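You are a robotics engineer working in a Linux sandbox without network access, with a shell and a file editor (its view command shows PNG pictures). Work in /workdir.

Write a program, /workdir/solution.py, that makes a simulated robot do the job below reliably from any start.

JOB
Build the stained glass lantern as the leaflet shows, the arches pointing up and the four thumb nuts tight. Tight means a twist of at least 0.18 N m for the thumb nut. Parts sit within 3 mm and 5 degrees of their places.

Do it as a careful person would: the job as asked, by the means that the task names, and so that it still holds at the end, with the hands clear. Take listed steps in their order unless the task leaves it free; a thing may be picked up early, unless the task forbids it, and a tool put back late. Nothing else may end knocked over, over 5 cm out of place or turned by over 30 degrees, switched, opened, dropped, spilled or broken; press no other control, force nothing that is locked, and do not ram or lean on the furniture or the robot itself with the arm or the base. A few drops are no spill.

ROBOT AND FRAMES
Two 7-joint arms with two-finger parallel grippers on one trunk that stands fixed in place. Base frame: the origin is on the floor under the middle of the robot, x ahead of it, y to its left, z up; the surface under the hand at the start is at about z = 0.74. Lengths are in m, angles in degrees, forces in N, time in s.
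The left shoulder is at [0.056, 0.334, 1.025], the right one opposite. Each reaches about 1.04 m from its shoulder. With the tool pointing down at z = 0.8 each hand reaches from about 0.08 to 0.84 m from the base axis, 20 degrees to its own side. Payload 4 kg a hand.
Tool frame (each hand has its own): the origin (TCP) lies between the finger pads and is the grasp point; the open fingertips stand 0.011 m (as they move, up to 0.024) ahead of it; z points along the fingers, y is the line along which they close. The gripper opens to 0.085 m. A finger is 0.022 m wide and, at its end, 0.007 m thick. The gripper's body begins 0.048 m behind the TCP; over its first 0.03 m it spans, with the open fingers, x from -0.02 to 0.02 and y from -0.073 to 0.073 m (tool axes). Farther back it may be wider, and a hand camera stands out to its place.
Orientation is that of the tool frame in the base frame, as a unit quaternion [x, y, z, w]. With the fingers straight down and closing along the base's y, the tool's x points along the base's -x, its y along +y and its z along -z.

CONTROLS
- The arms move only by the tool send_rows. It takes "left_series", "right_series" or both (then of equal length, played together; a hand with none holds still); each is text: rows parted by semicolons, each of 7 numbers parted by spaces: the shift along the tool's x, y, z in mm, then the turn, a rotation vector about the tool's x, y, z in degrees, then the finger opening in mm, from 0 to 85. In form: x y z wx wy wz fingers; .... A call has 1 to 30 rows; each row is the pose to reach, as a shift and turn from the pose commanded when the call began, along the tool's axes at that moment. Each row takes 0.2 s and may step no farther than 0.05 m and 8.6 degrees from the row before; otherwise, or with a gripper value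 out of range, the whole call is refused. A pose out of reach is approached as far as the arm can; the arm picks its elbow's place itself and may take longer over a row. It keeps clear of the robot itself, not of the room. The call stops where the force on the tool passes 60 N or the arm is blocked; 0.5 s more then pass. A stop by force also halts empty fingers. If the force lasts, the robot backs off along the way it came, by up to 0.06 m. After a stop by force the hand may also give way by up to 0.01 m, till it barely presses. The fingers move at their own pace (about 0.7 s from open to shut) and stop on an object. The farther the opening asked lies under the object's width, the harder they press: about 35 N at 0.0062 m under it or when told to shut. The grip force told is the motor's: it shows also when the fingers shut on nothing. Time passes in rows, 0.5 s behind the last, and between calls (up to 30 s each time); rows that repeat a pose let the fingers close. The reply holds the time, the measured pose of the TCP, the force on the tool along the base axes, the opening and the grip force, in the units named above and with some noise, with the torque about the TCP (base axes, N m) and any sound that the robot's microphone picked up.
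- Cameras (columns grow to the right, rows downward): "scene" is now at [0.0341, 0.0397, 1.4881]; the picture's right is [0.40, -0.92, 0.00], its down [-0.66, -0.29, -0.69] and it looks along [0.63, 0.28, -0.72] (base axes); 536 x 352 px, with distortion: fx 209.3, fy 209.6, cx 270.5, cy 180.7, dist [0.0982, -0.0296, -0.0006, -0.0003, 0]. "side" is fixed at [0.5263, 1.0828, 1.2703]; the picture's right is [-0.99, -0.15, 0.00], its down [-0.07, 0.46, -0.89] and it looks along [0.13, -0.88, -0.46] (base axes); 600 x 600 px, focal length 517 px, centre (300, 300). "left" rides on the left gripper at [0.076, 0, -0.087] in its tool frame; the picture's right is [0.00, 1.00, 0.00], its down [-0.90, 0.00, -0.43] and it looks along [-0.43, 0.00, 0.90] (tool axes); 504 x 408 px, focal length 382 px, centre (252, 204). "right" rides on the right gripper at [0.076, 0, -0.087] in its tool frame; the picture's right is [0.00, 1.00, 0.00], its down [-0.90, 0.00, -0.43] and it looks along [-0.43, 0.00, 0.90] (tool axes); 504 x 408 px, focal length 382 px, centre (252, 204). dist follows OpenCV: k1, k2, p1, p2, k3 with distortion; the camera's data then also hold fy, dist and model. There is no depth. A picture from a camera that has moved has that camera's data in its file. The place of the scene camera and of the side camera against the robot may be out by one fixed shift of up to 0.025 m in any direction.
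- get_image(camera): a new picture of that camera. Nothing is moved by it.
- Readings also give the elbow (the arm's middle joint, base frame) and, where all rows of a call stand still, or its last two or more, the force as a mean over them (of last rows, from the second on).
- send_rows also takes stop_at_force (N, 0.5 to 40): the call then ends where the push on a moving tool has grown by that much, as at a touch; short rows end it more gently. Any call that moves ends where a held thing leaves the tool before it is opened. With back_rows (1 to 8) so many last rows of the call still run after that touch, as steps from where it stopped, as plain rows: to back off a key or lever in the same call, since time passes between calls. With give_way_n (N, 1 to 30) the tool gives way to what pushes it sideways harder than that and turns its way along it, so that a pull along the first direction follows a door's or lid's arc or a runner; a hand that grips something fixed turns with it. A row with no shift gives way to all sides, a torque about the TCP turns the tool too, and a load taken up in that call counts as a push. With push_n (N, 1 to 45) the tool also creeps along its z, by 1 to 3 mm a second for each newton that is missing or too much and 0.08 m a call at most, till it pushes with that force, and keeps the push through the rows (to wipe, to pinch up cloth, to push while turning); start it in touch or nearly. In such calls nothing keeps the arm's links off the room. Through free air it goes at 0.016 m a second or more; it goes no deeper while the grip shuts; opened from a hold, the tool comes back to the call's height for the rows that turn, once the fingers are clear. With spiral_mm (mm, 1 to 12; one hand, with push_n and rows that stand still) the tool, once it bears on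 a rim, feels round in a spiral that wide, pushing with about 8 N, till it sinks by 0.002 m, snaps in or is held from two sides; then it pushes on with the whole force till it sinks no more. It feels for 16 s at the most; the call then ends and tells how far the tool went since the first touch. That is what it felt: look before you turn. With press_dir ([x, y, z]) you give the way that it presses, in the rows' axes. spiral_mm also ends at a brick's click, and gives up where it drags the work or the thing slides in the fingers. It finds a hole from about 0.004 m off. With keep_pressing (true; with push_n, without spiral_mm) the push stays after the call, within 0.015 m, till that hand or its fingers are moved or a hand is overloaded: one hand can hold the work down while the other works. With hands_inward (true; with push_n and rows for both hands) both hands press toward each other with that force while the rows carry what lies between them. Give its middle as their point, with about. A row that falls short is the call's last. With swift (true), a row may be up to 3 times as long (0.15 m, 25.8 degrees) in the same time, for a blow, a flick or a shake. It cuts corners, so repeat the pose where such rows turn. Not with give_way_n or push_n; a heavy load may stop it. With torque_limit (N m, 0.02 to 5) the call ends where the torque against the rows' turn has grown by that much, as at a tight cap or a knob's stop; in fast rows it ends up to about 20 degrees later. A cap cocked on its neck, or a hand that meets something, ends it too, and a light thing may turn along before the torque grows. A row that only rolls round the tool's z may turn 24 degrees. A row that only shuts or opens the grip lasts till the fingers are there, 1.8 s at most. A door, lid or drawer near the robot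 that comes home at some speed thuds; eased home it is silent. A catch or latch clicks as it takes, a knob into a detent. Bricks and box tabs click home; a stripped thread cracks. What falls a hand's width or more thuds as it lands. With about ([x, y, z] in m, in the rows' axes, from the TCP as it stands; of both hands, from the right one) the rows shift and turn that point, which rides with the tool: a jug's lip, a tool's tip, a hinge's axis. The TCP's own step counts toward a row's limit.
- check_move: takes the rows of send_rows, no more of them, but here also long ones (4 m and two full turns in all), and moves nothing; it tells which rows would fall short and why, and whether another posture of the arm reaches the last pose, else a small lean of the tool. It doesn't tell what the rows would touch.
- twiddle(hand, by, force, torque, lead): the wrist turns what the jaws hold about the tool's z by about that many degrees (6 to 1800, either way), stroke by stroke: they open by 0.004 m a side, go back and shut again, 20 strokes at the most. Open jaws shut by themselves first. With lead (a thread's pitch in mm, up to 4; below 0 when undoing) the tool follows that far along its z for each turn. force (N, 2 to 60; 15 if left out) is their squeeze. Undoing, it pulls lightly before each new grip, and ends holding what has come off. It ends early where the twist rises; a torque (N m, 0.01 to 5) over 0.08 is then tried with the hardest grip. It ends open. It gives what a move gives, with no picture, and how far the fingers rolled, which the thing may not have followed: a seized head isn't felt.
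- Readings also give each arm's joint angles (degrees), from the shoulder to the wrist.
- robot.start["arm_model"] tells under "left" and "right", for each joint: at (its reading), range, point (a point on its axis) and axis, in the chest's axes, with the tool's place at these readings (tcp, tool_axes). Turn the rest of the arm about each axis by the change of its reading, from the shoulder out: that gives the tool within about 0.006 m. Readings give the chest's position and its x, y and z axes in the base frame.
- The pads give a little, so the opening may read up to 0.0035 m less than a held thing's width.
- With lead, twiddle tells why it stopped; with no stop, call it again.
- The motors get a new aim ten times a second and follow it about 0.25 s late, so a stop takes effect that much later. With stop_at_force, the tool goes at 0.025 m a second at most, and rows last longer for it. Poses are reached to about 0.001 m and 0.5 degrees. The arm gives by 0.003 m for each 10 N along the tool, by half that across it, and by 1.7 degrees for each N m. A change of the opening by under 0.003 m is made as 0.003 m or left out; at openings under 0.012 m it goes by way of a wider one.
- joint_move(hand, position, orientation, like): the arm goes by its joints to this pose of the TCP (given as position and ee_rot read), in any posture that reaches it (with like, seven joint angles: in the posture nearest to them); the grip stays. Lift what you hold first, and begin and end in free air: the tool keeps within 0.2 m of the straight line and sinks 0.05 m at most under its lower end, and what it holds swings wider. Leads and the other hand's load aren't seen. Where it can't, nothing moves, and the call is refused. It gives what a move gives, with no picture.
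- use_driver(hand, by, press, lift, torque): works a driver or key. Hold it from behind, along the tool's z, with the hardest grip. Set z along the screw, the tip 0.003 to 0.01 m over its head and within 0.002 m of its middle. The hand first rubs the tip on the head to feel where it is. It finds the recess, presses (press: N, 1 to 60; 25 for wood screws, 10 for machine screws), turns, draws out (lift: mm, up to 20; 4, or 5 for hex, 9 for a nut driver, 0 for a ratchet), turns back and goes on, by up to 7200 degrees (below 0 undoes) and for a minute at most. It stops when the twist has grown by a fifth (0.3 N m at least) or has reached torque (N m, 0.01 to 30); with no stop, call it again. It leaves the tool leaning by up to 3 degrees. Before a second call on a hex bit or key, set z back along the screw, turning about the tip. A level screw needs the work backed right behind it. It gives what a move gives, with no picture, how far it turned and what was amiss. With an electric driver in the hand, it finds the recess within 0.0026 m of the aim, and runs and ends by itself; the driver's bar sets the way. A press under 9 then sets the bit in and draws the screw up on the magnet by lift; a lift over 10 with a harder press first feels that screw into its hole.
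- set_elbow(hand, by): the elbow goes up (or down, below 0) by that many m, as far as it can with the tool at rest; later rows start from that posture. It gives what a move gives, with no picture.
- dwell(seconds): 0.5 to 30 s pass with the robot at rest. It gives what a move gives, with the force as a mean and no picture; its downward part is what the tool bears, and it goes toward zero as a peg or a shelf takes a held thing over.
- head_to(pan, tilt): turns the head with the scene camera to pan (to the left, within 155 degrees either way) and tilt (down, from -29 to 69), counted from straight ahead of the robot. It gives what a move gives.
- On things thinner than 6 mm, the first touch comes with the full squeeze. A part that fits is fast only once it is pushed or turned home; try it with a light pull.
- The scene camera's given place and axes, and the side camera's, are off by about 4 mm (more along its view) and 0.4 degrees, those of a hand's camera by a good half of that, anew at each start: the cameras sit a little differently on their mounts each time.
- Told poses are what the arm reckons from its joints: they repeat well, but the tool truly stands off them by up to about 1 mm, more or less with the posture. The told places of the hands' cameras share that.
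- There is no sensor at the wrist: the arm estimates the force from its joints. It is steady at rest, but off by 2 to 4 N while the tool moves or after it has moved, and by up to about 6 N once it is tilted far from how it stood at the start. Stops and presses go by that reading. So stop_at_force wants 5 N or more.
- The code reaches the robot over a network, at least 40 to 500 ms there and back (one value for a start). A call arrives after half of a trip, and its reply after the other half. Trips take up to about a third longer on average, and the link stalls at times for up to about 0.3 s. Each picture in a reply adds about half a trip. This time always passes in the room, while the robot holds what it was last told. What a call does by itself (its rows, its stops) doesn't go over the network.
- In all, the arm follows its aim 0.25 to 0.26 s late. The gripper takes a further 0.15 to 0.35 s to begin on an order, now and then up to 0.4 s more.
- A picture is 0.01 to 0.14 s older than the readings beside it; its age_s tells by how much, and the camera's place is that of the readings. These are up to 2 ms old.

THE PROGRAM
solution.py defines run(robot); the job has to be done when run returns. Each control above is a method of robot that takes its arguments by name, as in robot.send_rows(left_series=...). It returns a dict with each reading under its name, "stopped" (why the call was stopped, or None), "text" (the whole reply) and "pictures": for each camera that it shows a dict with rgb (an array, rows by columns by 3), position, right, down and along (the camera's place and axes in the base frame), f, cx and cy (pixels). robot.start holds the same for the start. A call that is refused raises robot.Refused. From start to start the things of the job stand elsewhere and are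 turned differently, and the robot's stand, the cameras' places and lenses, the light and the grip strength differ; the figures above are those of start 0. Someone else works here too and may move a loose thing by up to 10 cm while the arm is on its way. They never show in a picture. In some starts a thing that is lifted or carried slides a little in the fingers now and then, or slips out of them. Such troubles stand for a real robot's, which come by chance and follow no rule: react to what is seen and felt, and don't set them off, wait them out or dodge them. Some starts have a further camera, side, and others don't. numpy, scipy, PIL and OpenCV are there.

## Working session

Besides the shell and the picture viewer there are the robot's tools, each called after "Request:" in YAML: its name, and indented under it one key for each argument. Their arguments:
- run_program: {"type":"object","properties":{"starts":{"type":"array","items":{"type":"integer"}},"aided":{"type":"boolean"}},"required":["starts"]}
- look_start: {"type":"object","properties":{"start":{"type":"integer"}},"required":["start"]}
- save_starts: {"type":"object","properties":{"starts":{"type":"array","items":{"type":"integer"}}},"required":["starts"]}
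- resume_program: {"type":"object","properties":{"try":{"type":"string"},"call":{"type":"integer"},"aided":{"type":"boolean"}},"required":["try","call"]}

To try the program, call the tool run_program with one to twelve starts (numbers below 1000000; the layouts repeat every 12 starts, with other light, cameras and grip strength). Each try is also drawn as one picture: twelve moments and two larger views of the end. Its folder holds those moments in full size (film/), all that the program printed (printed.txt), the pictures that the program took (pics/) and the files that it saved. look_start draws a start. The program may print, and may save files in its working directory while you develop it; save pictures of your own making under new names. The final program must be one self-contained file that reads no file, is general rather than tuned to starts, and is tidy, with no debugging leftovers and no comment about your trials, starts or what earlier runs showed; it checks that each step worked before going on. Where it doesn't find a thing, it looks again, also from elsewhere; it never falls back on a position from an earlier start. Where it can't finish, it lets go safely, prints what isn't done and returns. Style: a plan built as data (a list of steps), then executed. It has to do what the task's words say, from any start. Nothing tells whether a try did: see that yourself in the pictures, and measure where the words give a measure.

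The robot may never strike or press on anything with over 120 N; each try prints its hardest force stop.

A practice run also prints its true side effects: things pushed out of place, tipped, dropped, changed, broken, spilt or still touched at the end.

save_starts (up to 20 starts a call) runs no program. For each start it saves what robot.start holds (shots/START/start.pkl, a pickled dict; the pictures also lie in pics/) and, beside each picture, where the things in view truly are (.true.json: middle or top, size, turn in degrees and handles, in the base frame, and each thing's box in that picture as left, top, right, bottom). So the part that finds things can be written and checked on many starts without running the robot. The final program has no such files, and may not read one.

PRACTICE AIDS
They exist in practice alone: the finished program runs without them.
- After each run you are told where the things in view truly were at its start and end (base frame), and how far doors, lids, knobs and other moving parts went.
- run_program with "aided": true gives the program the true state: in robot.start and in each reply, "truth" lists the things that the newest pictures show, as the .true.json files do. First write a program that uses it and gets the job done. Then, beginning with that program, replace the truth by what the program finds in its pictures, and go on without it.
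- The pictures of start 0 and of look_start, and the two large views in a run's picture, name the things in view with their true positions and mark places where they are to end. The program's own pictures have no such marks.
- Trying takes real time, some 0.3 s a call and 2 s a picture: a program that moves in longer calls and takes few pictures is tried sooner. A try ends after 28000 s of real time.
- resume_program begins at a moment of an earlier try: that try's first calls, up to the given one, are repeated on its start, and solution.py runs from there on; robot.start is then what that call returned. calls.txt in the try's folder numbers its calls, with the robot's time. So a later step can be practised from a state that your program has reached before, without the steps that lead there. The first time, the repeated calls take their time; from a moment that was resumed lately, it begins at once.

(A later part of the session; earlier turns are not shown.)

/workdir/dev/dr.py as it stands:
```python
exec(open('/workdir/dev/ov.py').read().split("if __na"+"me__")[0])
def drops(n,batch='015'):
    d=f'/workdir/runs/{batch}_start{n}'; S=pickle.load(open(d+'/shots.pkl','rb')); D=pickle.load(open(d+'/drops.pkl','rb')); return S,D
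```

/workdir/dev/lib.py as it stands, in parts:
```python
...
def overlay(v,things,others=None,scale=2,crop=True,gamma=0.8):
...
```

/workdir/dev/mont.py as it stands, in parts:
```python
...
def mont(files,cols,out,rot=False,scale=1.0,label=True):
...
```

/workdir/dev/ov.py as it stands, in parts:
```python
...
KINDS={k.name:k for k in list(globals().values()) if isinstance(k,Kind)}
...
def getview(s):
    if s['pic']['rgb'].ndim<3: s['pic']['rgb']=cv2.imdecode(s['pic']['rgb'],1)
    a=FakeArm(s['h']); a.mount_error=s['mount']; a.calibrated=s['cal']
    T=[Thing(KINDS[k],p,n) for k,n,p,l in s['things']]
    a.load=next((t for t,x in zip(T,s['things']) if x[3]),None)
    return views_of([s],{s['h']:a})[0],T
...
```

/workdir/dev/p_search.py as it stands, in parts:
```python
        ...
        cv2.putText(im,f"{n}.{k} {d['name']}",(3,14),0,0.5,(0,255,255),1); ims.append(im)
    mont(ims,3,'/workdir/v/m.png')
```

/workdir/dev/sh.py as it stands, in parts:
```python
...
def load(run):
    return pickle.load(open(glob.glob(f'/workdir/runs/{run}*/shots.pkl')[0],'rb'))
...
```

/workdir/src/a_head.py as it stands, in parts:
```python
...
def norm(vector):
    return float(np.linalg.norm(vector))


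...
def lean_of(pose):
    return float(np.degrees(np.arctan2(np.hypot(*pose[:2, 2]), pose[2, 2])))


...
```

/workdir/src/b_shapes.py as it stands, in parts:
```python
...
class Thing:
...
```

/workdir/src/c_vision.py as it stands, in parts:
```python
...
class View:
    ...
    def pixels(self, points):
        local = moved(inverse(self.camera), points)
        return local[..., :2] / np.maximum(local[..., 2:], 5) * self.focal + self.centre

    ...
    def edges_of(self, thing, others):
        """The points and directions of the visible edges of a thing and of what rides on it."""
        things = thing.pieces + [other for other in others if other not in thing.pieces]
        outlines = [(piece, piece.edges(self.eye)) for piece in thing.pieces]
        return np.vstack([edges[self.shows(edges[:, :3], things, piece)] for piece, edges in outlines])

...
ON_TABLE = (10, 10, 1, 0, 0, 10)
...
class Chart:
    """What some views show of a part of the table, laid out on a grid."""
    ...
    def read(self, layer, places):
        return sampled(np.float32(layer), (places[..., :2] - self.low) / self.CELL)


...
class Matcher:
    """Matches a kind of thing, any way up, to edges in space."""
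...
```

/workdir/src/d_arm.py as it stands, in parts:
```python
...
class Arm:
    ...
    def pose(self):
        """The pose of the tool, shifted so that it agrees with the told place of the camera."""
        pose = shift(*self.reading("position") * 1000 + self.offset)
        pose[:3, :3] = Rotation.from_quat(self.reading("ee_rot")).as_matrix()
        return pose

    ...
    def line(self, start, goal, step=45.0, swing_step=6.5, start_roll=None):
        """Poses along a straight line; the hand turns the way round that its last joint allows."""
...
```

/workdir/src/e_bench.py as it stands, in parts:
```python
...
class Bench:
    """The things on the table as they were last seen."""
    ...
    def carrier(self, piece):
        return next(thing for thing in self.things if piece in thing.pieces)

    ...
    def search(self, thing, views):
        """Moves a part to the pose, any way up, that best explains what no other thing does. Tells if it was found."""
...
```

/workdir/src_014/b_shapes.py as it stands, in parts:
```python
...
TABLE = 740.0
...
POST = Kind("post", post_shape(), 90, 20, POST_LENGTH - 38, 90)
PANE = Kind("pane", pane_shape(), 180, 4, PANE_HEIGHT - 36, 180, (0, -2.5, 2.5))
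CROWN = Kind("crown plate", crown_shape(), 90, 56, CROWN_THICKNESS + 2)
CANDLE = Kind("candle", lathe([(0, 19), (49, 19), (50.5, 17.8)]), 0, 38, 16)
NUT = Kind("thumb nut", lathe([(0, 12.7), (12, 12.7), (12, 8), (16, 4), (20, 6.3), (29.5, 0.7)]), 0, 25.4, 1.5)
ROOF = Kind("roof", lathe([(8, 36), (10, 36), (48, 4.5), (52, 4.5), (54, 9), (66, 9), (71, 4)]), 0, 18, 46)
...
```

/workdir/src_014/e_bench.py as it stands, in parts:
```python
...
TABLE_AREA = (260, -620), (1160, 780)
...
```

```bash
cd /workdir && cat > dev/t_search.py <<'EOF'
exec(open('/workdir/dev/dr.py').read())
def bench_of(T,n):
    b=Bench(SEATS); b.chart=Chart([],*TABLE_AREA); b.bare=pickle.load(open(f'/tmp/W{n%12}.pkl','rb'))[1]
    for t in T: t.riders=[]
    for t in T:
        c=next((c for c in T for k,s in c.kind.slots if k is t.kind and norm((c.pose@s)[:3,3]-t.place)<10),None)
        (c.riders if c else b.things).append(t)
    return b
_fit=fit; REC=[]
def fit(thing,views,others,spread=ON_TABLE,*a,**k):
    s=_fit(thing,views,others,spread,*a,**k)
    if spread==(4,4,4,8,8,8): REC.append((s,thing))
    return s
_rating=Matcher.rating
def rating(s,p): r=_rating(s,p); REC[-1]+=(r,); return r
Matcher.rating=rating
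if __name__=='__main__':
  for n in map(int,sys.argv[1:]):
    S,D=drops(n); found=[]; out=[]
    for k,d in enumerate(D):
        VT=[getview(S[i]) for i in d['views']]; V=[v for v,_ in VT]; T=VT[-1][1]+found
        b=bench_of(T,n); t=Thing(KINDS[d['kind']],d['pose'],d['name']); b.things.append(t)
        t0=time.time(); REC.clear(); ok=b.search(t,V)
        tr=[x for x in d['truth'] if d['name'] in x['name']]
        err=lambda t:min([norm(np.array(x['centre'])*1000-t.middle) for x in tr],default=-1)
        R=sorted([(s+r,s,r,err(x),lean_of(x.pose)) for s,x,r in REC],reverse=True)
        good=[r for r in R if 0<=r[3]<6][:1]; bad=[r for r in R if not 0<=r[3]<6][:1]
        x=min(tr,key=lambda x:norm(np.array(x['centre'])*1000-t.middle),default=None)
        print(n,k,'%-11s %-5s err %5.1f lean %3.0f (true %s) low %4.1f in %-6s| good %s bad %s | %.0fs'%(d['name'],ok,err(t),lean_of(t.pose),x and {k:v for k,v in x.items() if k in('tilt','lean','tipped')},t.lowest-TABLE,b.carrier(t).name[:6] if b.carrier(t) is not t else '',np.array(good).ravel()[:4],np.array(bad).ravel()[:4],time.time()-t0),flush=True)
        if ok: found.append(t)
        out.append((ok,t.pose))
    pickle.dump(out,open(f'/tmp/F{n}.pkl','wb'))
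EOF
export OMP_NUM_THREADS=1 OPENBLAS_NUM_THREADS=1
python3 - <<'EOF'
exec(open('/workdir/dev/dr.py').read())
S,D=drops(0); print(D[0]['truth'][:3])
EOF
(timeout 560 python3 dev/t_search.py 0 1 2 3 > /tmp/s1.txt 2>&1 & timeout 560 python3 dev/t_search.py 4 9 10 11 > /tmp/s2.txt 2>&1; wait; cat /tmp/s1.txt /tmp/s2.txt)
```

```text
[{'name': 'lantern base', 'centre': [0.647, 0.197, 0.807], 'size': [0.134, 0.135, 0.135], 'yaw': -2.0, 'tilt': 0, 'foot_top_z': [0.74, 0.875]}, {'name': 'corner post', 'centre': [0.439, 0.192, 0.801], 'size': [0.02, 0.02, 0.11], 'yaw': -74.0, 'tilt': 0, 'foot_top_z': [0.746, 0.856]}, {'name': 'corner post', 'centre': [0.458, 0.128, 0.801], 'size': [0.02, 0.02, 0.11], 'yaw': -74.0, 'tilt': 0, 'foot_top_z': [0.746, 0.856]}]
0 0 post        True  err   0.5 lean   0 (true {'tilt': 0}) low  6.2 in post h| good [1.24 0.91 0.34 0.5 ] bad [1.06 0.81 0.25 8.14] | 9s
0 1 green pane  True  err   0.6 lean 103 (true {'tilt': 103}) low  0.0 in       | good [1.43 0.93 0.5  0.57] bad [ 0.94  0.64  0.31 12.22] | 7s
0 2 post        True  err   0.9 lean  90 (true {'tilt': 90}) low  0.0 in       | good [1.19 0.83 0.36 0.34] bad [0.97 0.68 0.29 9.41] | 8s
0 3 yellow pane True  err   0.6 lean  36 (true {'tilt': 36}) low 21.2 in       | good [1.06 0.73 0.33 0.59] bad [0.89 0.57 0.32 6.14] | 7s
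0 4 candle      True  err   1.1 lean  90 (true {'tilt': 90}) low  0.0 in       | good [1.27 0.81 0.46 1.25] bad [0.59 0.4  0.19 8.35] | 6s
0 5 post        True  err   7.7 lean  37 (true {'tilt': 37}) low 17.1 in       | good [0.86 0.68 0.18 2.75] bad [1.01 0.83 0.18 7.72] | 8s
0 6 red pane    True  err 110.4 lean  96 (true {'tilt': 90}) low  0.0 in       | good [1.08 0.77 0.31 0.82] bad [  1.18   0.89   0.29 110.36] | 7s
0 7 roof        True  err   1.2 lean 115 (true {'tilt': 116}) low  0.0 in       | good [1.02 0.62 0.4  1.36] bad [ 0.68  0.4   0.28 53.6 ] | 7s
0 8 crown plate True  err   1.5 lean   0 (true {'tilt': 0}) low  0.0 in       | good [1.46 0.9  0.56 1.62] bad [ 0.78  0.78  0.   12.05] | 8s
1 0 post        True  err   1.2 lean  75 (true {'tilt': 105}) low  0.0 in       | good [1.21 0.88 0.32 1.83] bad [1.02 0.76 0.26 7.25] | 9s
1 1 green pane  True  err   1.5 lean   0 (true {'tilt': 0}) low  6.6 in pane r| good [1.32 0.94 0.38 1.5 ] bad [  0.84   0.62   0.22 133.19] | 7s
1 2 thumb nut   True  err   1.5 lean   0 (true {'tilt': 0}) low  0.0 in       | good [1.26 0.91 0.35 2.7 ] bad [ 0.66  0.53  0.13 12.09] | 7s
1 3 post        True  err   1.2 lean  90 (true {'tilt': 90}) low  0.0 in       | good [1.23 0.87 0.36 1.66] bad [1.05 0.76 0.29 6.27] | 9s
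1 4 yellow pane True  err   2.2 lean 110 (true {'tilt': 110}) low  0.0 in       | good [1.32 0.81 0.52 2.13] bad [ 1.12  0.82  0.29 12.78] | 7s
1 5 thumb nut   True  err   1.6 lean   0 (true {'tilt': 0}) low  0.0 in       | good [1.27 0.93 0.34 2.61] bad [  0.56   0.41   0.16 175.04] | 6s
1 6 post        True  err   1.6 lean  90 (true {'tilt': 90}) low  0.0 in       | good [0.97 0.79 0.17 1.86] bad [ 0.71  0.59  0.12 13.18] | 9s
1 7 red pane    True  err   0.9 lean  90 (true {'tilt': 90}) low  0.0 in       | good [1.1  0.93 0.18 1.89] bad [ 0.76  0.64  0.12 13.62] | 7s
1 8 thumb nut   True  err   1.9 lean   0 (true {'tilt': 0}) low  0.0 in       | good [1.26 0.93 0.33 3.03] bad [0.75 0.59 0.16 6.06] | 5s
1 9 roof        True  err   1.2 lean 115 (true {'tilt': 116}) low  0.0 in       | good [0.91 0.66 0.26 1.61] bad [0.56 0.38 0.18 6.35] | 6s
2 0 post        True  err   1.1 lean  90 (true {'tilt': 90}) low  0.0 in       | good [0.91 0.63 0.28 1.37] bad [0.75 0.48 0.27 9.49] | 9s
2 1 green pane  True  err   1.8 lean   0 (true {'tilt': 0}) low 22.5 in       | good [1.18 0.87 0.3  1.78] bad [0.86 0.64 0.22 7.61] | 7s
2 2 thumb nut   True  err   1.3 lean   0 (true {'tilt': 0}) low  0.0 in       | good [1.23 0.91 0.32 2.02] bad [ 0.64  0.51  0.13 10.11] | 6s
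2 3 post        True  err   1.0 lean  78 (true {'tilt': 102}) low  0.0 in       | good [0.9  0.67 0.22 0.89] bad [0.79 0.61 0.18 8.57] | 9s
2 4 yellow pane True  err   1.8 lean  91 (true {'tilt': 90}) low  0.0 in       | good [1.07 0.65 0.43 1.94] bad [ 0.56  0.38  0.19 19.59] | 7s
2 5 thumb nut   False err 180.6 lean   0 (true {'tilt': 0}) low 151.9 in       | good [0.58 0.49 0.09 4.6 ] bad [ 0.87  0.8   0.08 14.69] | 6s
2 6 candle      True  err   2.1 lean   0 (true {'tilt': 0}) low  0.0 in       | good [1.14 0.77 0.37 2.  ] bad [ 0.68  0.35  0.33 48.75] | 6s
2 7 post        True  err   1.8 lean  90 (true {'tilt': 90}) low  0.0 in       | good [1.08 0.76 0.32 2.  ] bad [0.94 0.66 0.28 8.4 ] | 7s
2 8 red pane    True  err   0.8 lean 100 (true {'tilt': 100}) low  4.2 in       | good [1.23 0.83 0.39 0.75] bad [ 0.83  0.57  0.26 13.29] | 6s
2 9 roof        True  err   2.3 lean   0 (true {'tilt': 0}) low  0.0 in       | good [1.07 0.86 0.21 2.65] bad [0.67 0.52 0.15 8.35] | 5s
2 10 crown plate True  err   1.6 lean   0 (true {'tilt': 0}) low  0.0 in       | good [1.3  0.81 0.49 1.67] bad [ 0.98  0.98  0.   13.6 ] | 6s
3 0 green pane  True  err   2.5 lean  90 (true {'tilt': 90}) low  0.0 in       | good [1.56 0.96 0.6  2.74] bad [ 0.94  0.64  0.31 14.59] | 6s
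3 1 yellow pane True  err   2.3 lean  24 (true {'tilt': 24}) low  0.0 in       | good [1.   0.79 0.2  2.31] bad [ 0.51  0.4   0.1  15.92] | 6s
3 2 thumb nut   True  err   1.8 lean 123 (true {'tilt': 125}) low  0.0 in       | good [1.03 0.79 0.24 1.97] bad [ 0.8   0.54  0.25 16.48] | 5s
3 3 red pane    True  err   2.2 lean  90 (true {'tilt': 90}) low  0.0 in       | good [1.44 0.87 0.57 2.35] bad [ 0.95  0.62  0.33 14.1 ] | 6s
3 4 thumb nut   True  err   1.0 lean 127 (true {'tilt': 125}) low  0.0 in       | good [0.98 0.76 0.22 0.95] bad [ 0.69  0.48  0.21 18.3 ] | 5s
3 5 crown plate True  err   2.3 lean  15 (true {'tilt': 15}) low  0.0 in       | good [1.34 0.85 0.49 2.73] bad [ 0.92  0.92  0.   12.1 ] | 6s
4 0 post        True  err   1.8 lean  90 (true {'tilt': 90}) low  0.0 in       | good [1.21 0.84 0.37 1.76] bad [1.02 0.71 0.32 8.18] | 10s
4 1 green pane  True  err   1.4 lean  14 (true {'tilt': 15}) low  0.0 in       | good [1.23 0.88 0.35 1.84] bad [ 0.78  0.58  0.21 12.67] | 7s
4 2 thumb nut   True  err   1.5 lean   4 (true {'tilt': 0}) low 18.6 in       | good [1.07 0.87 0.2  1.47] bad [ 1.    0.89  0.1  16.47] | 6s
4 3 post        True  err   1.9 lean  90 (true {'tilt': 90}) low 19.3 in       | good [1.05 0.85 0.2  1.95] bad [ 0.74  0.54  0.2  14.89] | 9s
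4 4 yellow pane True  err   1.0 lean  90 (true {'tilt': 90}) low  0.0 in       | good [1.34 0.75 0.59 1.94] bad [ 0.89  0.62  0.26 17.95] | 7s
4 5 thumb nut   True  err   0.7 lean 123 (true {'tilt': 125}) low  0.0 in       | good [1.09 0.86 0.24 1.83] bad [ 0.77  0.53  0.24 18.63] | 6s
4 6 candle      True  err   1.1 lean   0 (true {'tilt': 0}) low  0.0 in       | good [1.23 0.84 0.38 0.85] bad [ 0.67  0.35  0.32 48.82] | 6s
4 7 post        True  err   1.9 lean  90 (true {'tilt': 90}) low 21.1 in       | good [1.02 0.81 0.21 1.91] bad [ 0.88  0.7   0.18 11.51] | 9s
4 8 red pane    True  err   1.5 lean   3 (true {'tilt': 3}) low  6.2 in pane r| good [1.35 0.97 0.38 1.45] bad [ 0.83  0.6   0.23 12.99] | 7s
4 9 thumb nut   True  err   1.6 lean   0 (true {'tilt': 0}) low  0.0 in       | good [1.16 0.9  0.25 2.98] bad [ 0.59  0.49  0.09 12.57] | 6s
4 10 roof        True  err   1.5 lean   0 (true {'tilt': 0}) low  0.0 in       | good [1.11 0.88 0.22 1.89] bad [0.57 0.45 0.12 6.95] | 6s
4 11 crown plate True  err   1.8 lean   0 (true {'tilt': 2}) low  3.4 in       | good [1.29 0.89 0.4  1.76] bad [ 0.96  0.96  0.   12.55] | 7s
9 0 post        True  err   1.6 lean  75 (true {'tilt': 105}) low  0.0 in       | good [1.17 0.83 0.34 2.56] bad [0.93 0.65 0.29 8.51] | 9s
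9 1 green pane  True  err   5.9 lean  35 (true {'tilt': 33}) low 23.4 in       | good [1.1  0.83 0.27 1.21] bad [ 0.81  0.64  0.18 20.71] | 7s
9 2 thumb nut   True  err   1.3 lean   0 (true {'tilt': 0}) low  0.0 in       | good [1.21 0.92 0.29 3.  ] bad [ 0.64  0.64  0.   11.79] | 6s
9 3 post        True  err   1.8 lean  90 (true {'tilt': 90}) low  0.0 in       | good [1.15 0.82 0.33 2.08] bad [0.97 0.69 0.28 9.65] | 9s
9 4 yellow pane True  err   1.8 lean  32 (true {'tilt': 32}) low 18.5 in       | good [1.16 0.8  0.37 1.85] bad [ 0.72  0.53  0.19 18.31] | 7s
9 5 thumb nut   True  err   1.5 lean   0 (true {'tilt': 0}) low  0.0 in       | good [1.28 0.93 0.35 2.56] bad [0.78 0.57 0.21 7.16] | 6s
9 6 candle      True  err   1.2 lean   0 (true {'tilt': 0}) low  0.0 in       | good [1.16 0.78 0.38 0.97] bad [ 0.72  0.38  0.34 48.86] | 6s
9 7 post        True  err   0.8 lean   0 (true {'tilt': 0}) low  6.4 in post h| good [1.15 0.9  0.26 0.88] bad [1.02 0.8  0.23 7.56] | 8s
9 8 thumb nut   True  err   1.6 lean   0 (true {'tilt': 0}) low  0.0 in       | good [1.2  0.95 0.25 2.42] bad [  0.54   0.42   0.12 332.42] | 6s
9 9 roof        True  err   1.0 lean   0 (true {'tilt': 0}) low  0.0 in       | good [1.34 0.96 0.38 1.78] bad [0.42 0.42 0.   8.31] | 7s
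10 0 post        True  err   2.4 lean  90 (true {'tilt': 90}) low 21.4 in       | good [1.06 0.83 0.23 2.45] bad [0.86 0.68 0.18 7.67] | 9s
10 1 green pane  True  err   6.1 lean  35 (true {'tilt': 33}) low 23.7 in       | good [1.2  0.95 0.26 3.97] bad [1.14 0.84 0.3  6.1 ] | 7s
10 2 thumb nut   True  err   1.9 lean   0 (true {'tilt': 0}) low  0.0 in       | good [1.26 0.95 0.32 2.91] bad [0.68 0.5  0.17 6.01] | 7s
10 3 post        True  err   2.4 lean  12 (true {'tilt': 11}) low 10.3 in       | good [1.22 0.88 0.35 2.35] bad [1.03 0.76 0.27 7.37] | 8s
10 4 yellow pane True  err   1.7 lean  90 (true {'tilt': 90}) low  0.0 in       | good [1.38 0.93 0.44 1.73] bad [0.83 0.58 0.26 9.92] | 6s
10 5 thumb nut   True  err   1.6 lean 123 (true {'tilt': 125}) low  0.0 in       | good [1.09 0.9  0.19 2.22] bad [ 0.76  0.56  0.2  19.2 ] | 5s
10 6 candle      True  err   0.9 lean   0 (true {'tilt': 0}) low  0.0 in       | good [1.31 0.86 0.45 1.25] bad [ 0.7   0.37  0.33 49.77] | 5s
10 7 post        True  err   2.3 lean  90 (true {'tilt': 90}) low  0.0 in       | good [1.2  0.84 0.37 3.26] bad [0.97 0.67 0.3  9.9 ] | 8s
10 8 red pane    True  err   3.7 lean  31 (true {'tilt': 30}) low 15.5 in       | good [0.83 0.64 0.19 3.69] bad [ 0.65  0.48  0.18 13.75] | 6s
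10 9 thumb nut   True  err   1.6 lean   0 (true {'tilt': 0}) low 19.6 in       | good [1.2  0.95 0.26 1.58] bad [ 1.13  0.95  0.18 16.13] | 5s
10 10 roof        True  err   1.1 lean 133 (true {'tilt': 133}) low  0.0 in       | good [0.99 0.68 0.31 1.83] bad [ 0.83  0.57  0.26 53.38] | 6s
10 11 crown plate True  err   2.5 lean   0 (true {'tilt': 0}) low 23.5 in       | good [1.32 0.91 0.4  2.51] bad [ 1.25  0.94  0.31 12.43] | 6s
11 0 post        True  err   1.8 lean  76 (true {'tilt': 104}) low  0.0 in       | good [0.94 0.7  0.24 2.1 ] bad [ 0.77  0.56  0.21 10.41] | 8s
11 1 green pane  True  err   0.7 lean   0 (true {'tilt': 0}) low 18.4 in       | good [1.2  0.8  0.39 0.65] bad [0.82 0.55 0.27 6.99] | 6s
11 2 thumb nut   True  err   1.0 lean 122 (true {'tilt': 125}) low  0.0 in       | good [0.98 0.78 0.2  2.06] bad [ 0.71  0.49  0.22 17.91] | 5s
11 3 post        True  err   0.8 lean  75 (true {'tilt': 105}) low  0.0 in       | good [1.05 0.73 0.32 1.5 ] bad [ 0.88  0.62  0.25 13.03] | 7s
11 4 yellow pane True  err   4.1 lean  75 (true {'tilt': 77}) low  0.0 in       | good [0.88 0.6  0.29 1.87] bad [ 0.66  0.48  0.18 11.45] | 6s
11 5 thumb nut   False err 194.4 lean   1 (true {'tilt': 0}) low 157.6 in       | good [] bad [  0.57   0.39   0.17 215.23] | 5s
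11 6 post        True  err   4.1 lean  88 (true {'tilt': 90}) low 19.3 in       | good [0.8  0.67 0.13 4.06] bad [ 0.69  0.57  0.12 12.08] | 6s
11 7 red pane    True  err   0.4 lean  90 (true {'tilt': 90}) low  0.0 in       | good [1.14 0.78 0.35 0.98] bad [ 0.77  0.51  0.27 13.38] | 6s
11 8 thumb nut   True  err   2.0 lean   0 (true {'tilt': 0}) low 21.1 in       | good [1.03 0.83 0.21 1.98] bad [ 0.97  0.82  0.15 15.47] | 5s
11 9 roof        True  err   0.9 lean   0 (true {'tilt': 0}) low  0.0 in       | good [1.16 0.88 0.28 1.43] bad [ 0.56  0.43  0.13 12.11] | 6s
11 10 crown plate True  err   1.2 lean   0 (true {'tilt': 0}) low  0.0 in       | good [1.28 0.78 0.5  1.39] bad [ 0.91  0.91  0.   13.47] | 6s
```

```bash
cd /workdir && cat > dev/t_false.py <<'EOF'
exec(open('/workdir/dev/t_search.py').read().split("if __na"+"me__=='__main__':\n  for n in map")[0])
LEAST_MERIT=-9
for n in map(int,sys.argv[1:]):
    S,D=drops(n); F=pickle.load(open(f'/tmp/F{n}.pkl','rb')); found=[]
    for k,d in enumerate(D[:3]):
        VT=[getview(S[i]) for i in d['views']]; V=[v for v,_ in VT]
        found.append(Thing(KINDS[d['kind']],F[k][1],d['name'])); line=[]
        for kind,name in ((POST,'post'),(PANE,'red pane'),(NUT,'thumb nut'),(CANDLE,'candle'),(ROOF,'roof'),(CROWN,'crown plate')):
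            b=bench_of(VT[-1][1]+found,n); t=Thing(kind,d['pose'],name); b.things.append(t); REC.clear(); b.search(t,V)
            r=min(REC,key=lambda r:norm(r[1].middle-t.middle)) if REC else (0,t,0)
            near=min([p for p in b.pieces if p is not t],key=lambda p:norm(p.middle-t.middle))
            line.append('%s %.2f+%.2f%s(%s %.0f)'%(name[:4],r[0],r[2],'H' if b.carrier(t) is not t else '',near.name[:6],norm(near.middle-t.middle)))
        print(n,k,' | '.join(line),flush=True)
EOF
export OMP_NUM_THREADS=1 OPENBLAS_NUM_THREADS=1
(timeout 570 python3 dev/t_false.py 0 1 2 3 > /tmp/s1.txt 2>&1 & timeout 570 python3 dev/t_false.py 4 9 10 11 > /tmp/s2.txt 2>&1; wait; cat /tmp/s1.txt /tmp/s2.txt)
```

```text
0 0 post 0.22+0.00H(base 66) | red  0.26+0.05(yellow 35) | thum 0.44+0.07(red pa 11) | cand 0.42+0.01(base 23) | roof 0.22+0.06(red pa 94) | crow 0.34+0.03(red pa 37)
0 1 post 0.40+0.12(green  157) | red  0.58+0.18(green  155) | thum 0.49+0.11(green  135) | cand 0.49+0.11(green  179) | roof 0.43+0.10(green  180) | crow 0.41+0.16(green  175)
0 2 post 0.42+0.11(green  142) | red  0.65+0.16(green  161) | thum 0.88+0.12(thumb  67) | cand 0.28+0.13(candle 143) | roof 0.36+0.07(green  180) | crow 0.66+0.12(green  174)
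1 0 post 0.31+0.00H(base 66) | red  0.39+0.04(post 244) | thum 0.20+0.00H(base 99) | cand 0.46+0.06(base 22) | roof 0.16+0.00H(base 102) | crow 0.13+0.00H(base 65)
1 1 post 0.53+0.11(green  129) | red  0.60+0.23(green  133) | thum 0.53+0.09(green  180) | cand 0.52+0.24(green  158) | roof 0.48+0.11(green  157) | crow 0.51+0.16(green  149)
1 2 post 0.54+0.07(green  129) | red  0.70+0.16(green  133) | thum 0.45+0.09(green  126) | cand 0.45+0.07(thumb  147) | roof 0.32+0.08(green  160) | crow 0.72+0.19(green  150)
2 0 post 0.30+0.03(green  41) | red  0.29+0.00(base 48) | thum 0.39+0.09(green  39) | cand 0.30+0.06(base 21) | roof 0.30+0.03(green  43) | crow 0.38+0.04(blue p 29)
2 1 post 0.51+0.10(roof 230) | red  0.79+0.10(roof 242) | thum 0.33+0.10(blue p 230) | cand 0.18+0.11(roof 193) | roof 0.32+0.04(roof 242) | crow 0.80+0.08(roof 268)
2 2 post 0.15+0.00H(base 66) | red  0.37+0.02(thumb  283) | thum 0.13+0.00H(green  89) | cand 0.30+0.04(base 22) | roof 0.13+0.00H(base 103) | crow 0.12+0.00H(base 64)
3 0 post 0.41+0.08(blue p 127) | red  0.72+0.16(blue p 156) | thum 0.15+0.14(roof 56) | cand 0.41+0.12(blue p 145) | roof 0.88+0.12(roof 27) | crow 0.52+0.11(blue p 200)
3 1 post 0.42+0.08(blue p 104) | red  0.67+0.09(blue p 149) | thum 0.19+0.10(roof 58) | cand 0.48+0.15(blue p 143) | roof 0.90+0.12(roof 27) | crow 0.65+0.04(blue p 174)
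3 2 post 0.46+0.07(blue p 150) | red  0.85+0.01(green  4) | thum 0.33+0.11(green  129) | cand 0.47+0.15(blue p 147) | roof 0.83+0.10(roof 27) | crow 0.70+0.10(blue p 180)
4 0 post 0.36+0.09(base 183) | red  0.57+0.09(base 249) | thum 0.09+0.08(roof 36) | cand 0.24+0.00H(base 24) | roof 0.27+0.08(base 218) | crow 0.70+0.08(base 264)
4 1 post 0.27+0.00H(base 64) | red  0.65+0.09(base 253) | thum 0.29+0.04(red pa 20) | cand 0.25+0.00H(base 26) | roof 0.11+0.00H(base 103) | crow 0.75+0.10(base 268)
4 2 post 0.31+0.00H(green  26) | red  0.31+0.13(base 201) | thum 0.25+0.10(base 187) | cand 0.26+0.15(red pa 227) | roof 0.25+0.11(base 231) | crow 0.33+0.11(base 188)
9 0 post 0.26+0.00H(base 66) | red  0.62+0.05(post 214) | thum 0.34+0.07(yellow 55) | cand 0.35+0.10(post 194) | roof 0.39+0.04(blue p 32) | crow 0.58+0.05(post 232)
9 1 post 0.43+0.16(green  155) | red  0.61+0.16(green  158) | thum 0.46+0.11(green  154) | cand 0.55+0.23(green  185) | roof 0.40+0.13(green  189) | crow 0.80+0.12(green  188)
9 2 post 0.24+0.00H(base 66) | red  0.27+0.00H(base 45) | thum 0.34+0.12(red pa 20) | cand 0.37+0.02(base 24) | roof 0.32+0.06(blue p 27) | crow 0.23+0.03(green  36)
10 0 post 0.56+0.07(green  128) | red  0.72+0.11(green  161) | thum 0.40+0.05(green  123) | cand 0.45+0.14(green  137) | roof 0.41+0.02(green  142) | crow 0.71+0.05(roof 167)
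10 1 post 0.48+0.11(green  164) | red  0.71+0.13(roof 164) | thum 0.46+0.06(roof 152) | cand 0.58+0.17(roof 167) | roof 0.45+0.07(green  198) | crow 0.72+0.09(roof 170)
10 2 post 0.39+0.08(green  161) | red  0.61+0.15(roof 149) | thum 0.45+0.09(green  175) | cand 0.28+0.00H(base 26) | roof 0.45+0.07(green  180) | crow 0.61+0.09(roof 168)
11 0 post 0.53+0.00(thumb  205) | red  0.77+0.08(thumb  237) | thum 0.29+0.05(yellow 18) | cand 0.31+0.03(base 22) | roof 0.17+0.05(blue p 84) | crow 0.67+0.10(thumb  260)
11 1 post 0.49+0.00H(post 60) | red  0.68+0.07(blue p 244) | thum 0.34+0.08(blue p 215) | cand 0.41+0.07(blue p 235) | roof 0.24+0.05(blue p 221) | crow 0.71+0.06(blue p 262)
11 2 post 0.18+0.00H(post 59) | red  0.63+0.09(thumb  282) | thum 0.30+0.08(thumb  170) | cand 0.29+0.11(base 21) | roof 0.11+0.00H(base 102) | crow 0.65+0.08(thumb  251)
```

```bash
cd /workdir && cat > /tmp/a.py <<'EOF'
exec(open('/workdir/dev/t_search.py').read().split("if __na"+"me__=='__main__':\n  for n in map")[0])
LEAST_MERIT=-9; ims=[]
for n,k,kind,name in ((1,1,PANE,'red pane'),(2,1,PANE,'red pane'),(3,0,ROOF,'roof'),(0,2,NUT,'thumb nut'),(11,0,PANE,'red pane'),(4,1,CROWN,'crown plate')):
    S,D=drops(n); F=pickle.load(open(f'/tmp/F{n}.pkl','rb'))
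    found=[Thing(KINDS[d['kind']],F[i][1],d['name']) for i,d in enumerate(D[:k+1])]; d=D[k]
    VT=[getview(S[i]) for i in d['views']]; V=[v for v,_ in VT]
    b=bench_of(VT[-1][1]+found,n); t=Thing(kind,d['pose'],name); b.things.append(t); b.search(t,V)
    v=max(V,key=lambda v:len(v.edges_of(t,b.pieces))); print(t.middle,lean_of(t.pose))
    ims.append(overlay(v,[t],b.pieces,1,False))
mont(ims,3,'/workdir/v/m.png')
EOF
python3 /tmp/a.py
```

```text
[842.12 237.89 781.01] 89.02585426643311
[920.81 364.21 767.23] 91.0953536122027
[817.51 111.98 775.43] 2.9546484654193203e-07
[882.07 279.93 763.26] 113.02180025666007
[269.34 154.98 766.5 ] 88.20863930965366
[245.64  38.94 765.21] 151.0383739066079
```

View /workdir/v/m.png

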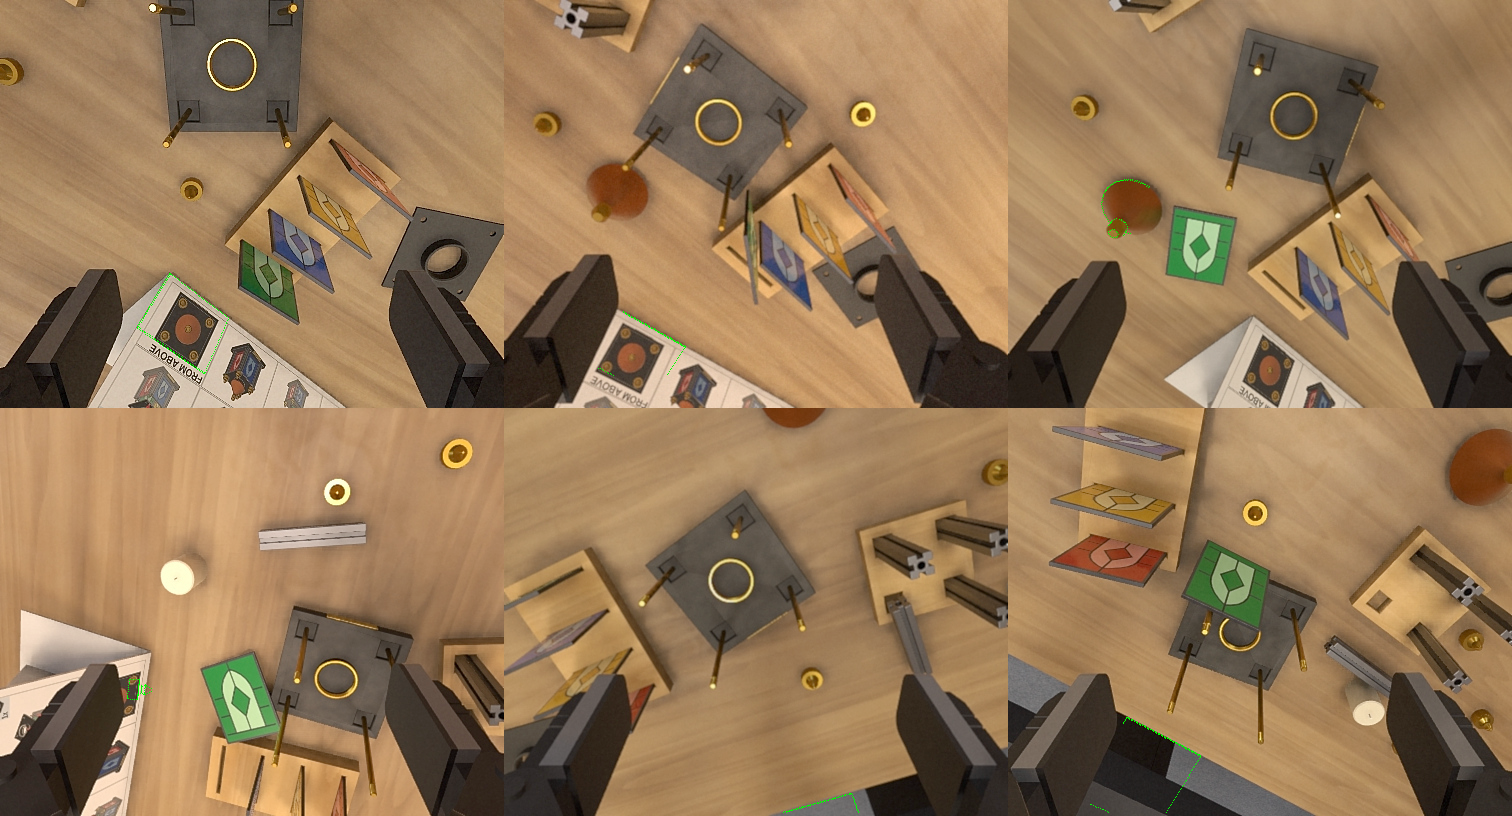

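```bash
cd /workdir && cat > /tmp/a.py <<'EOF'
exec(open('/workdir/dev/t_search.py').read().split("if __na"+"me__=='__main__':\n  for n in map")[0])
ims=[]
for n,k in ((0,5),(0,6),(2,5),(11,5),(9,1),(10,1)):
    S,D=drops(n); F=pickle.load(open(f'/tmp/F{n}.pkl','rb'))
    found=[Thing(KINDS[d['kind']],F[i][1],d['name']) for i,d in enumerate(D[:k+1])]; d=D[k]
    VT=[getview(S[i]) for i in d['views']]; V=[v for v,_ in VT]; t=found[-1]; T=VT[-1][1]+found
    tr=np.array([x['centre'] for x in d['truth'] if d['name'] in x['name']])*1000; print(n,k,d['pose'][:3,3],tr.tolist(),t.middle)
    v=V[2]; im=overlay(v,[t] if F[k][0] else found[:1],T,1,False)
    for p in v.pixels(tr): cv2.circle(im,(int(p[0]),int(p[1])),14,(0,0,255),1)
    ims.append(im)
mont(ims,3,'/workdir/v/m.png')
b=[pickle.load(open(f'/tmp/W{n}.pkl','rb'))[1] for n in (0,1,2,4)]
cv2.imwrite('/workdir/v/b.png',np.hstack([np.uint8(x)*255 for x in b])[::2,::2])
EOF
python3 /tmp/a.py
```

```text
0 5 [654.59 237.28 893.41] [[434.0, 190.0, 802.0], [712.0, 46.0, 750.0], [479.0, 204.0, 801.0], [520.0, 147.0, 801.0]] [474.22 203.35 807.03]
0 6 [628.3  323.04 881.5 ] [[661.0, 280.0, 758.0]] [767.53 251.81 751.75]
2 5 [630.11 103.69 892.  ] [[742.0, 86.0, 754.0], [871.0, -40.0, 754.0], [480.0, 321.0, 754.0], [590.0, -12.0, 774.0]] [630.13 103.75 906.75]
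11 5 [619.77  87.85 897.7 ] [[905.0, -57.0, 754.0], [478.0, 62.0, 749.0], [641.0, -47.0, 774.0], [741.0, -148.0, 754.0]] [619.63  87.81 912.45]
9 1 [689.56 118.99 881.68] [[726.0, 218.0, 802.0]] [723.3  216.99 807.19]
10 1 [588.8  135.79 889.72] [[677.0, 215.0, 802.0]] [674.93 216.2  807.61]
```

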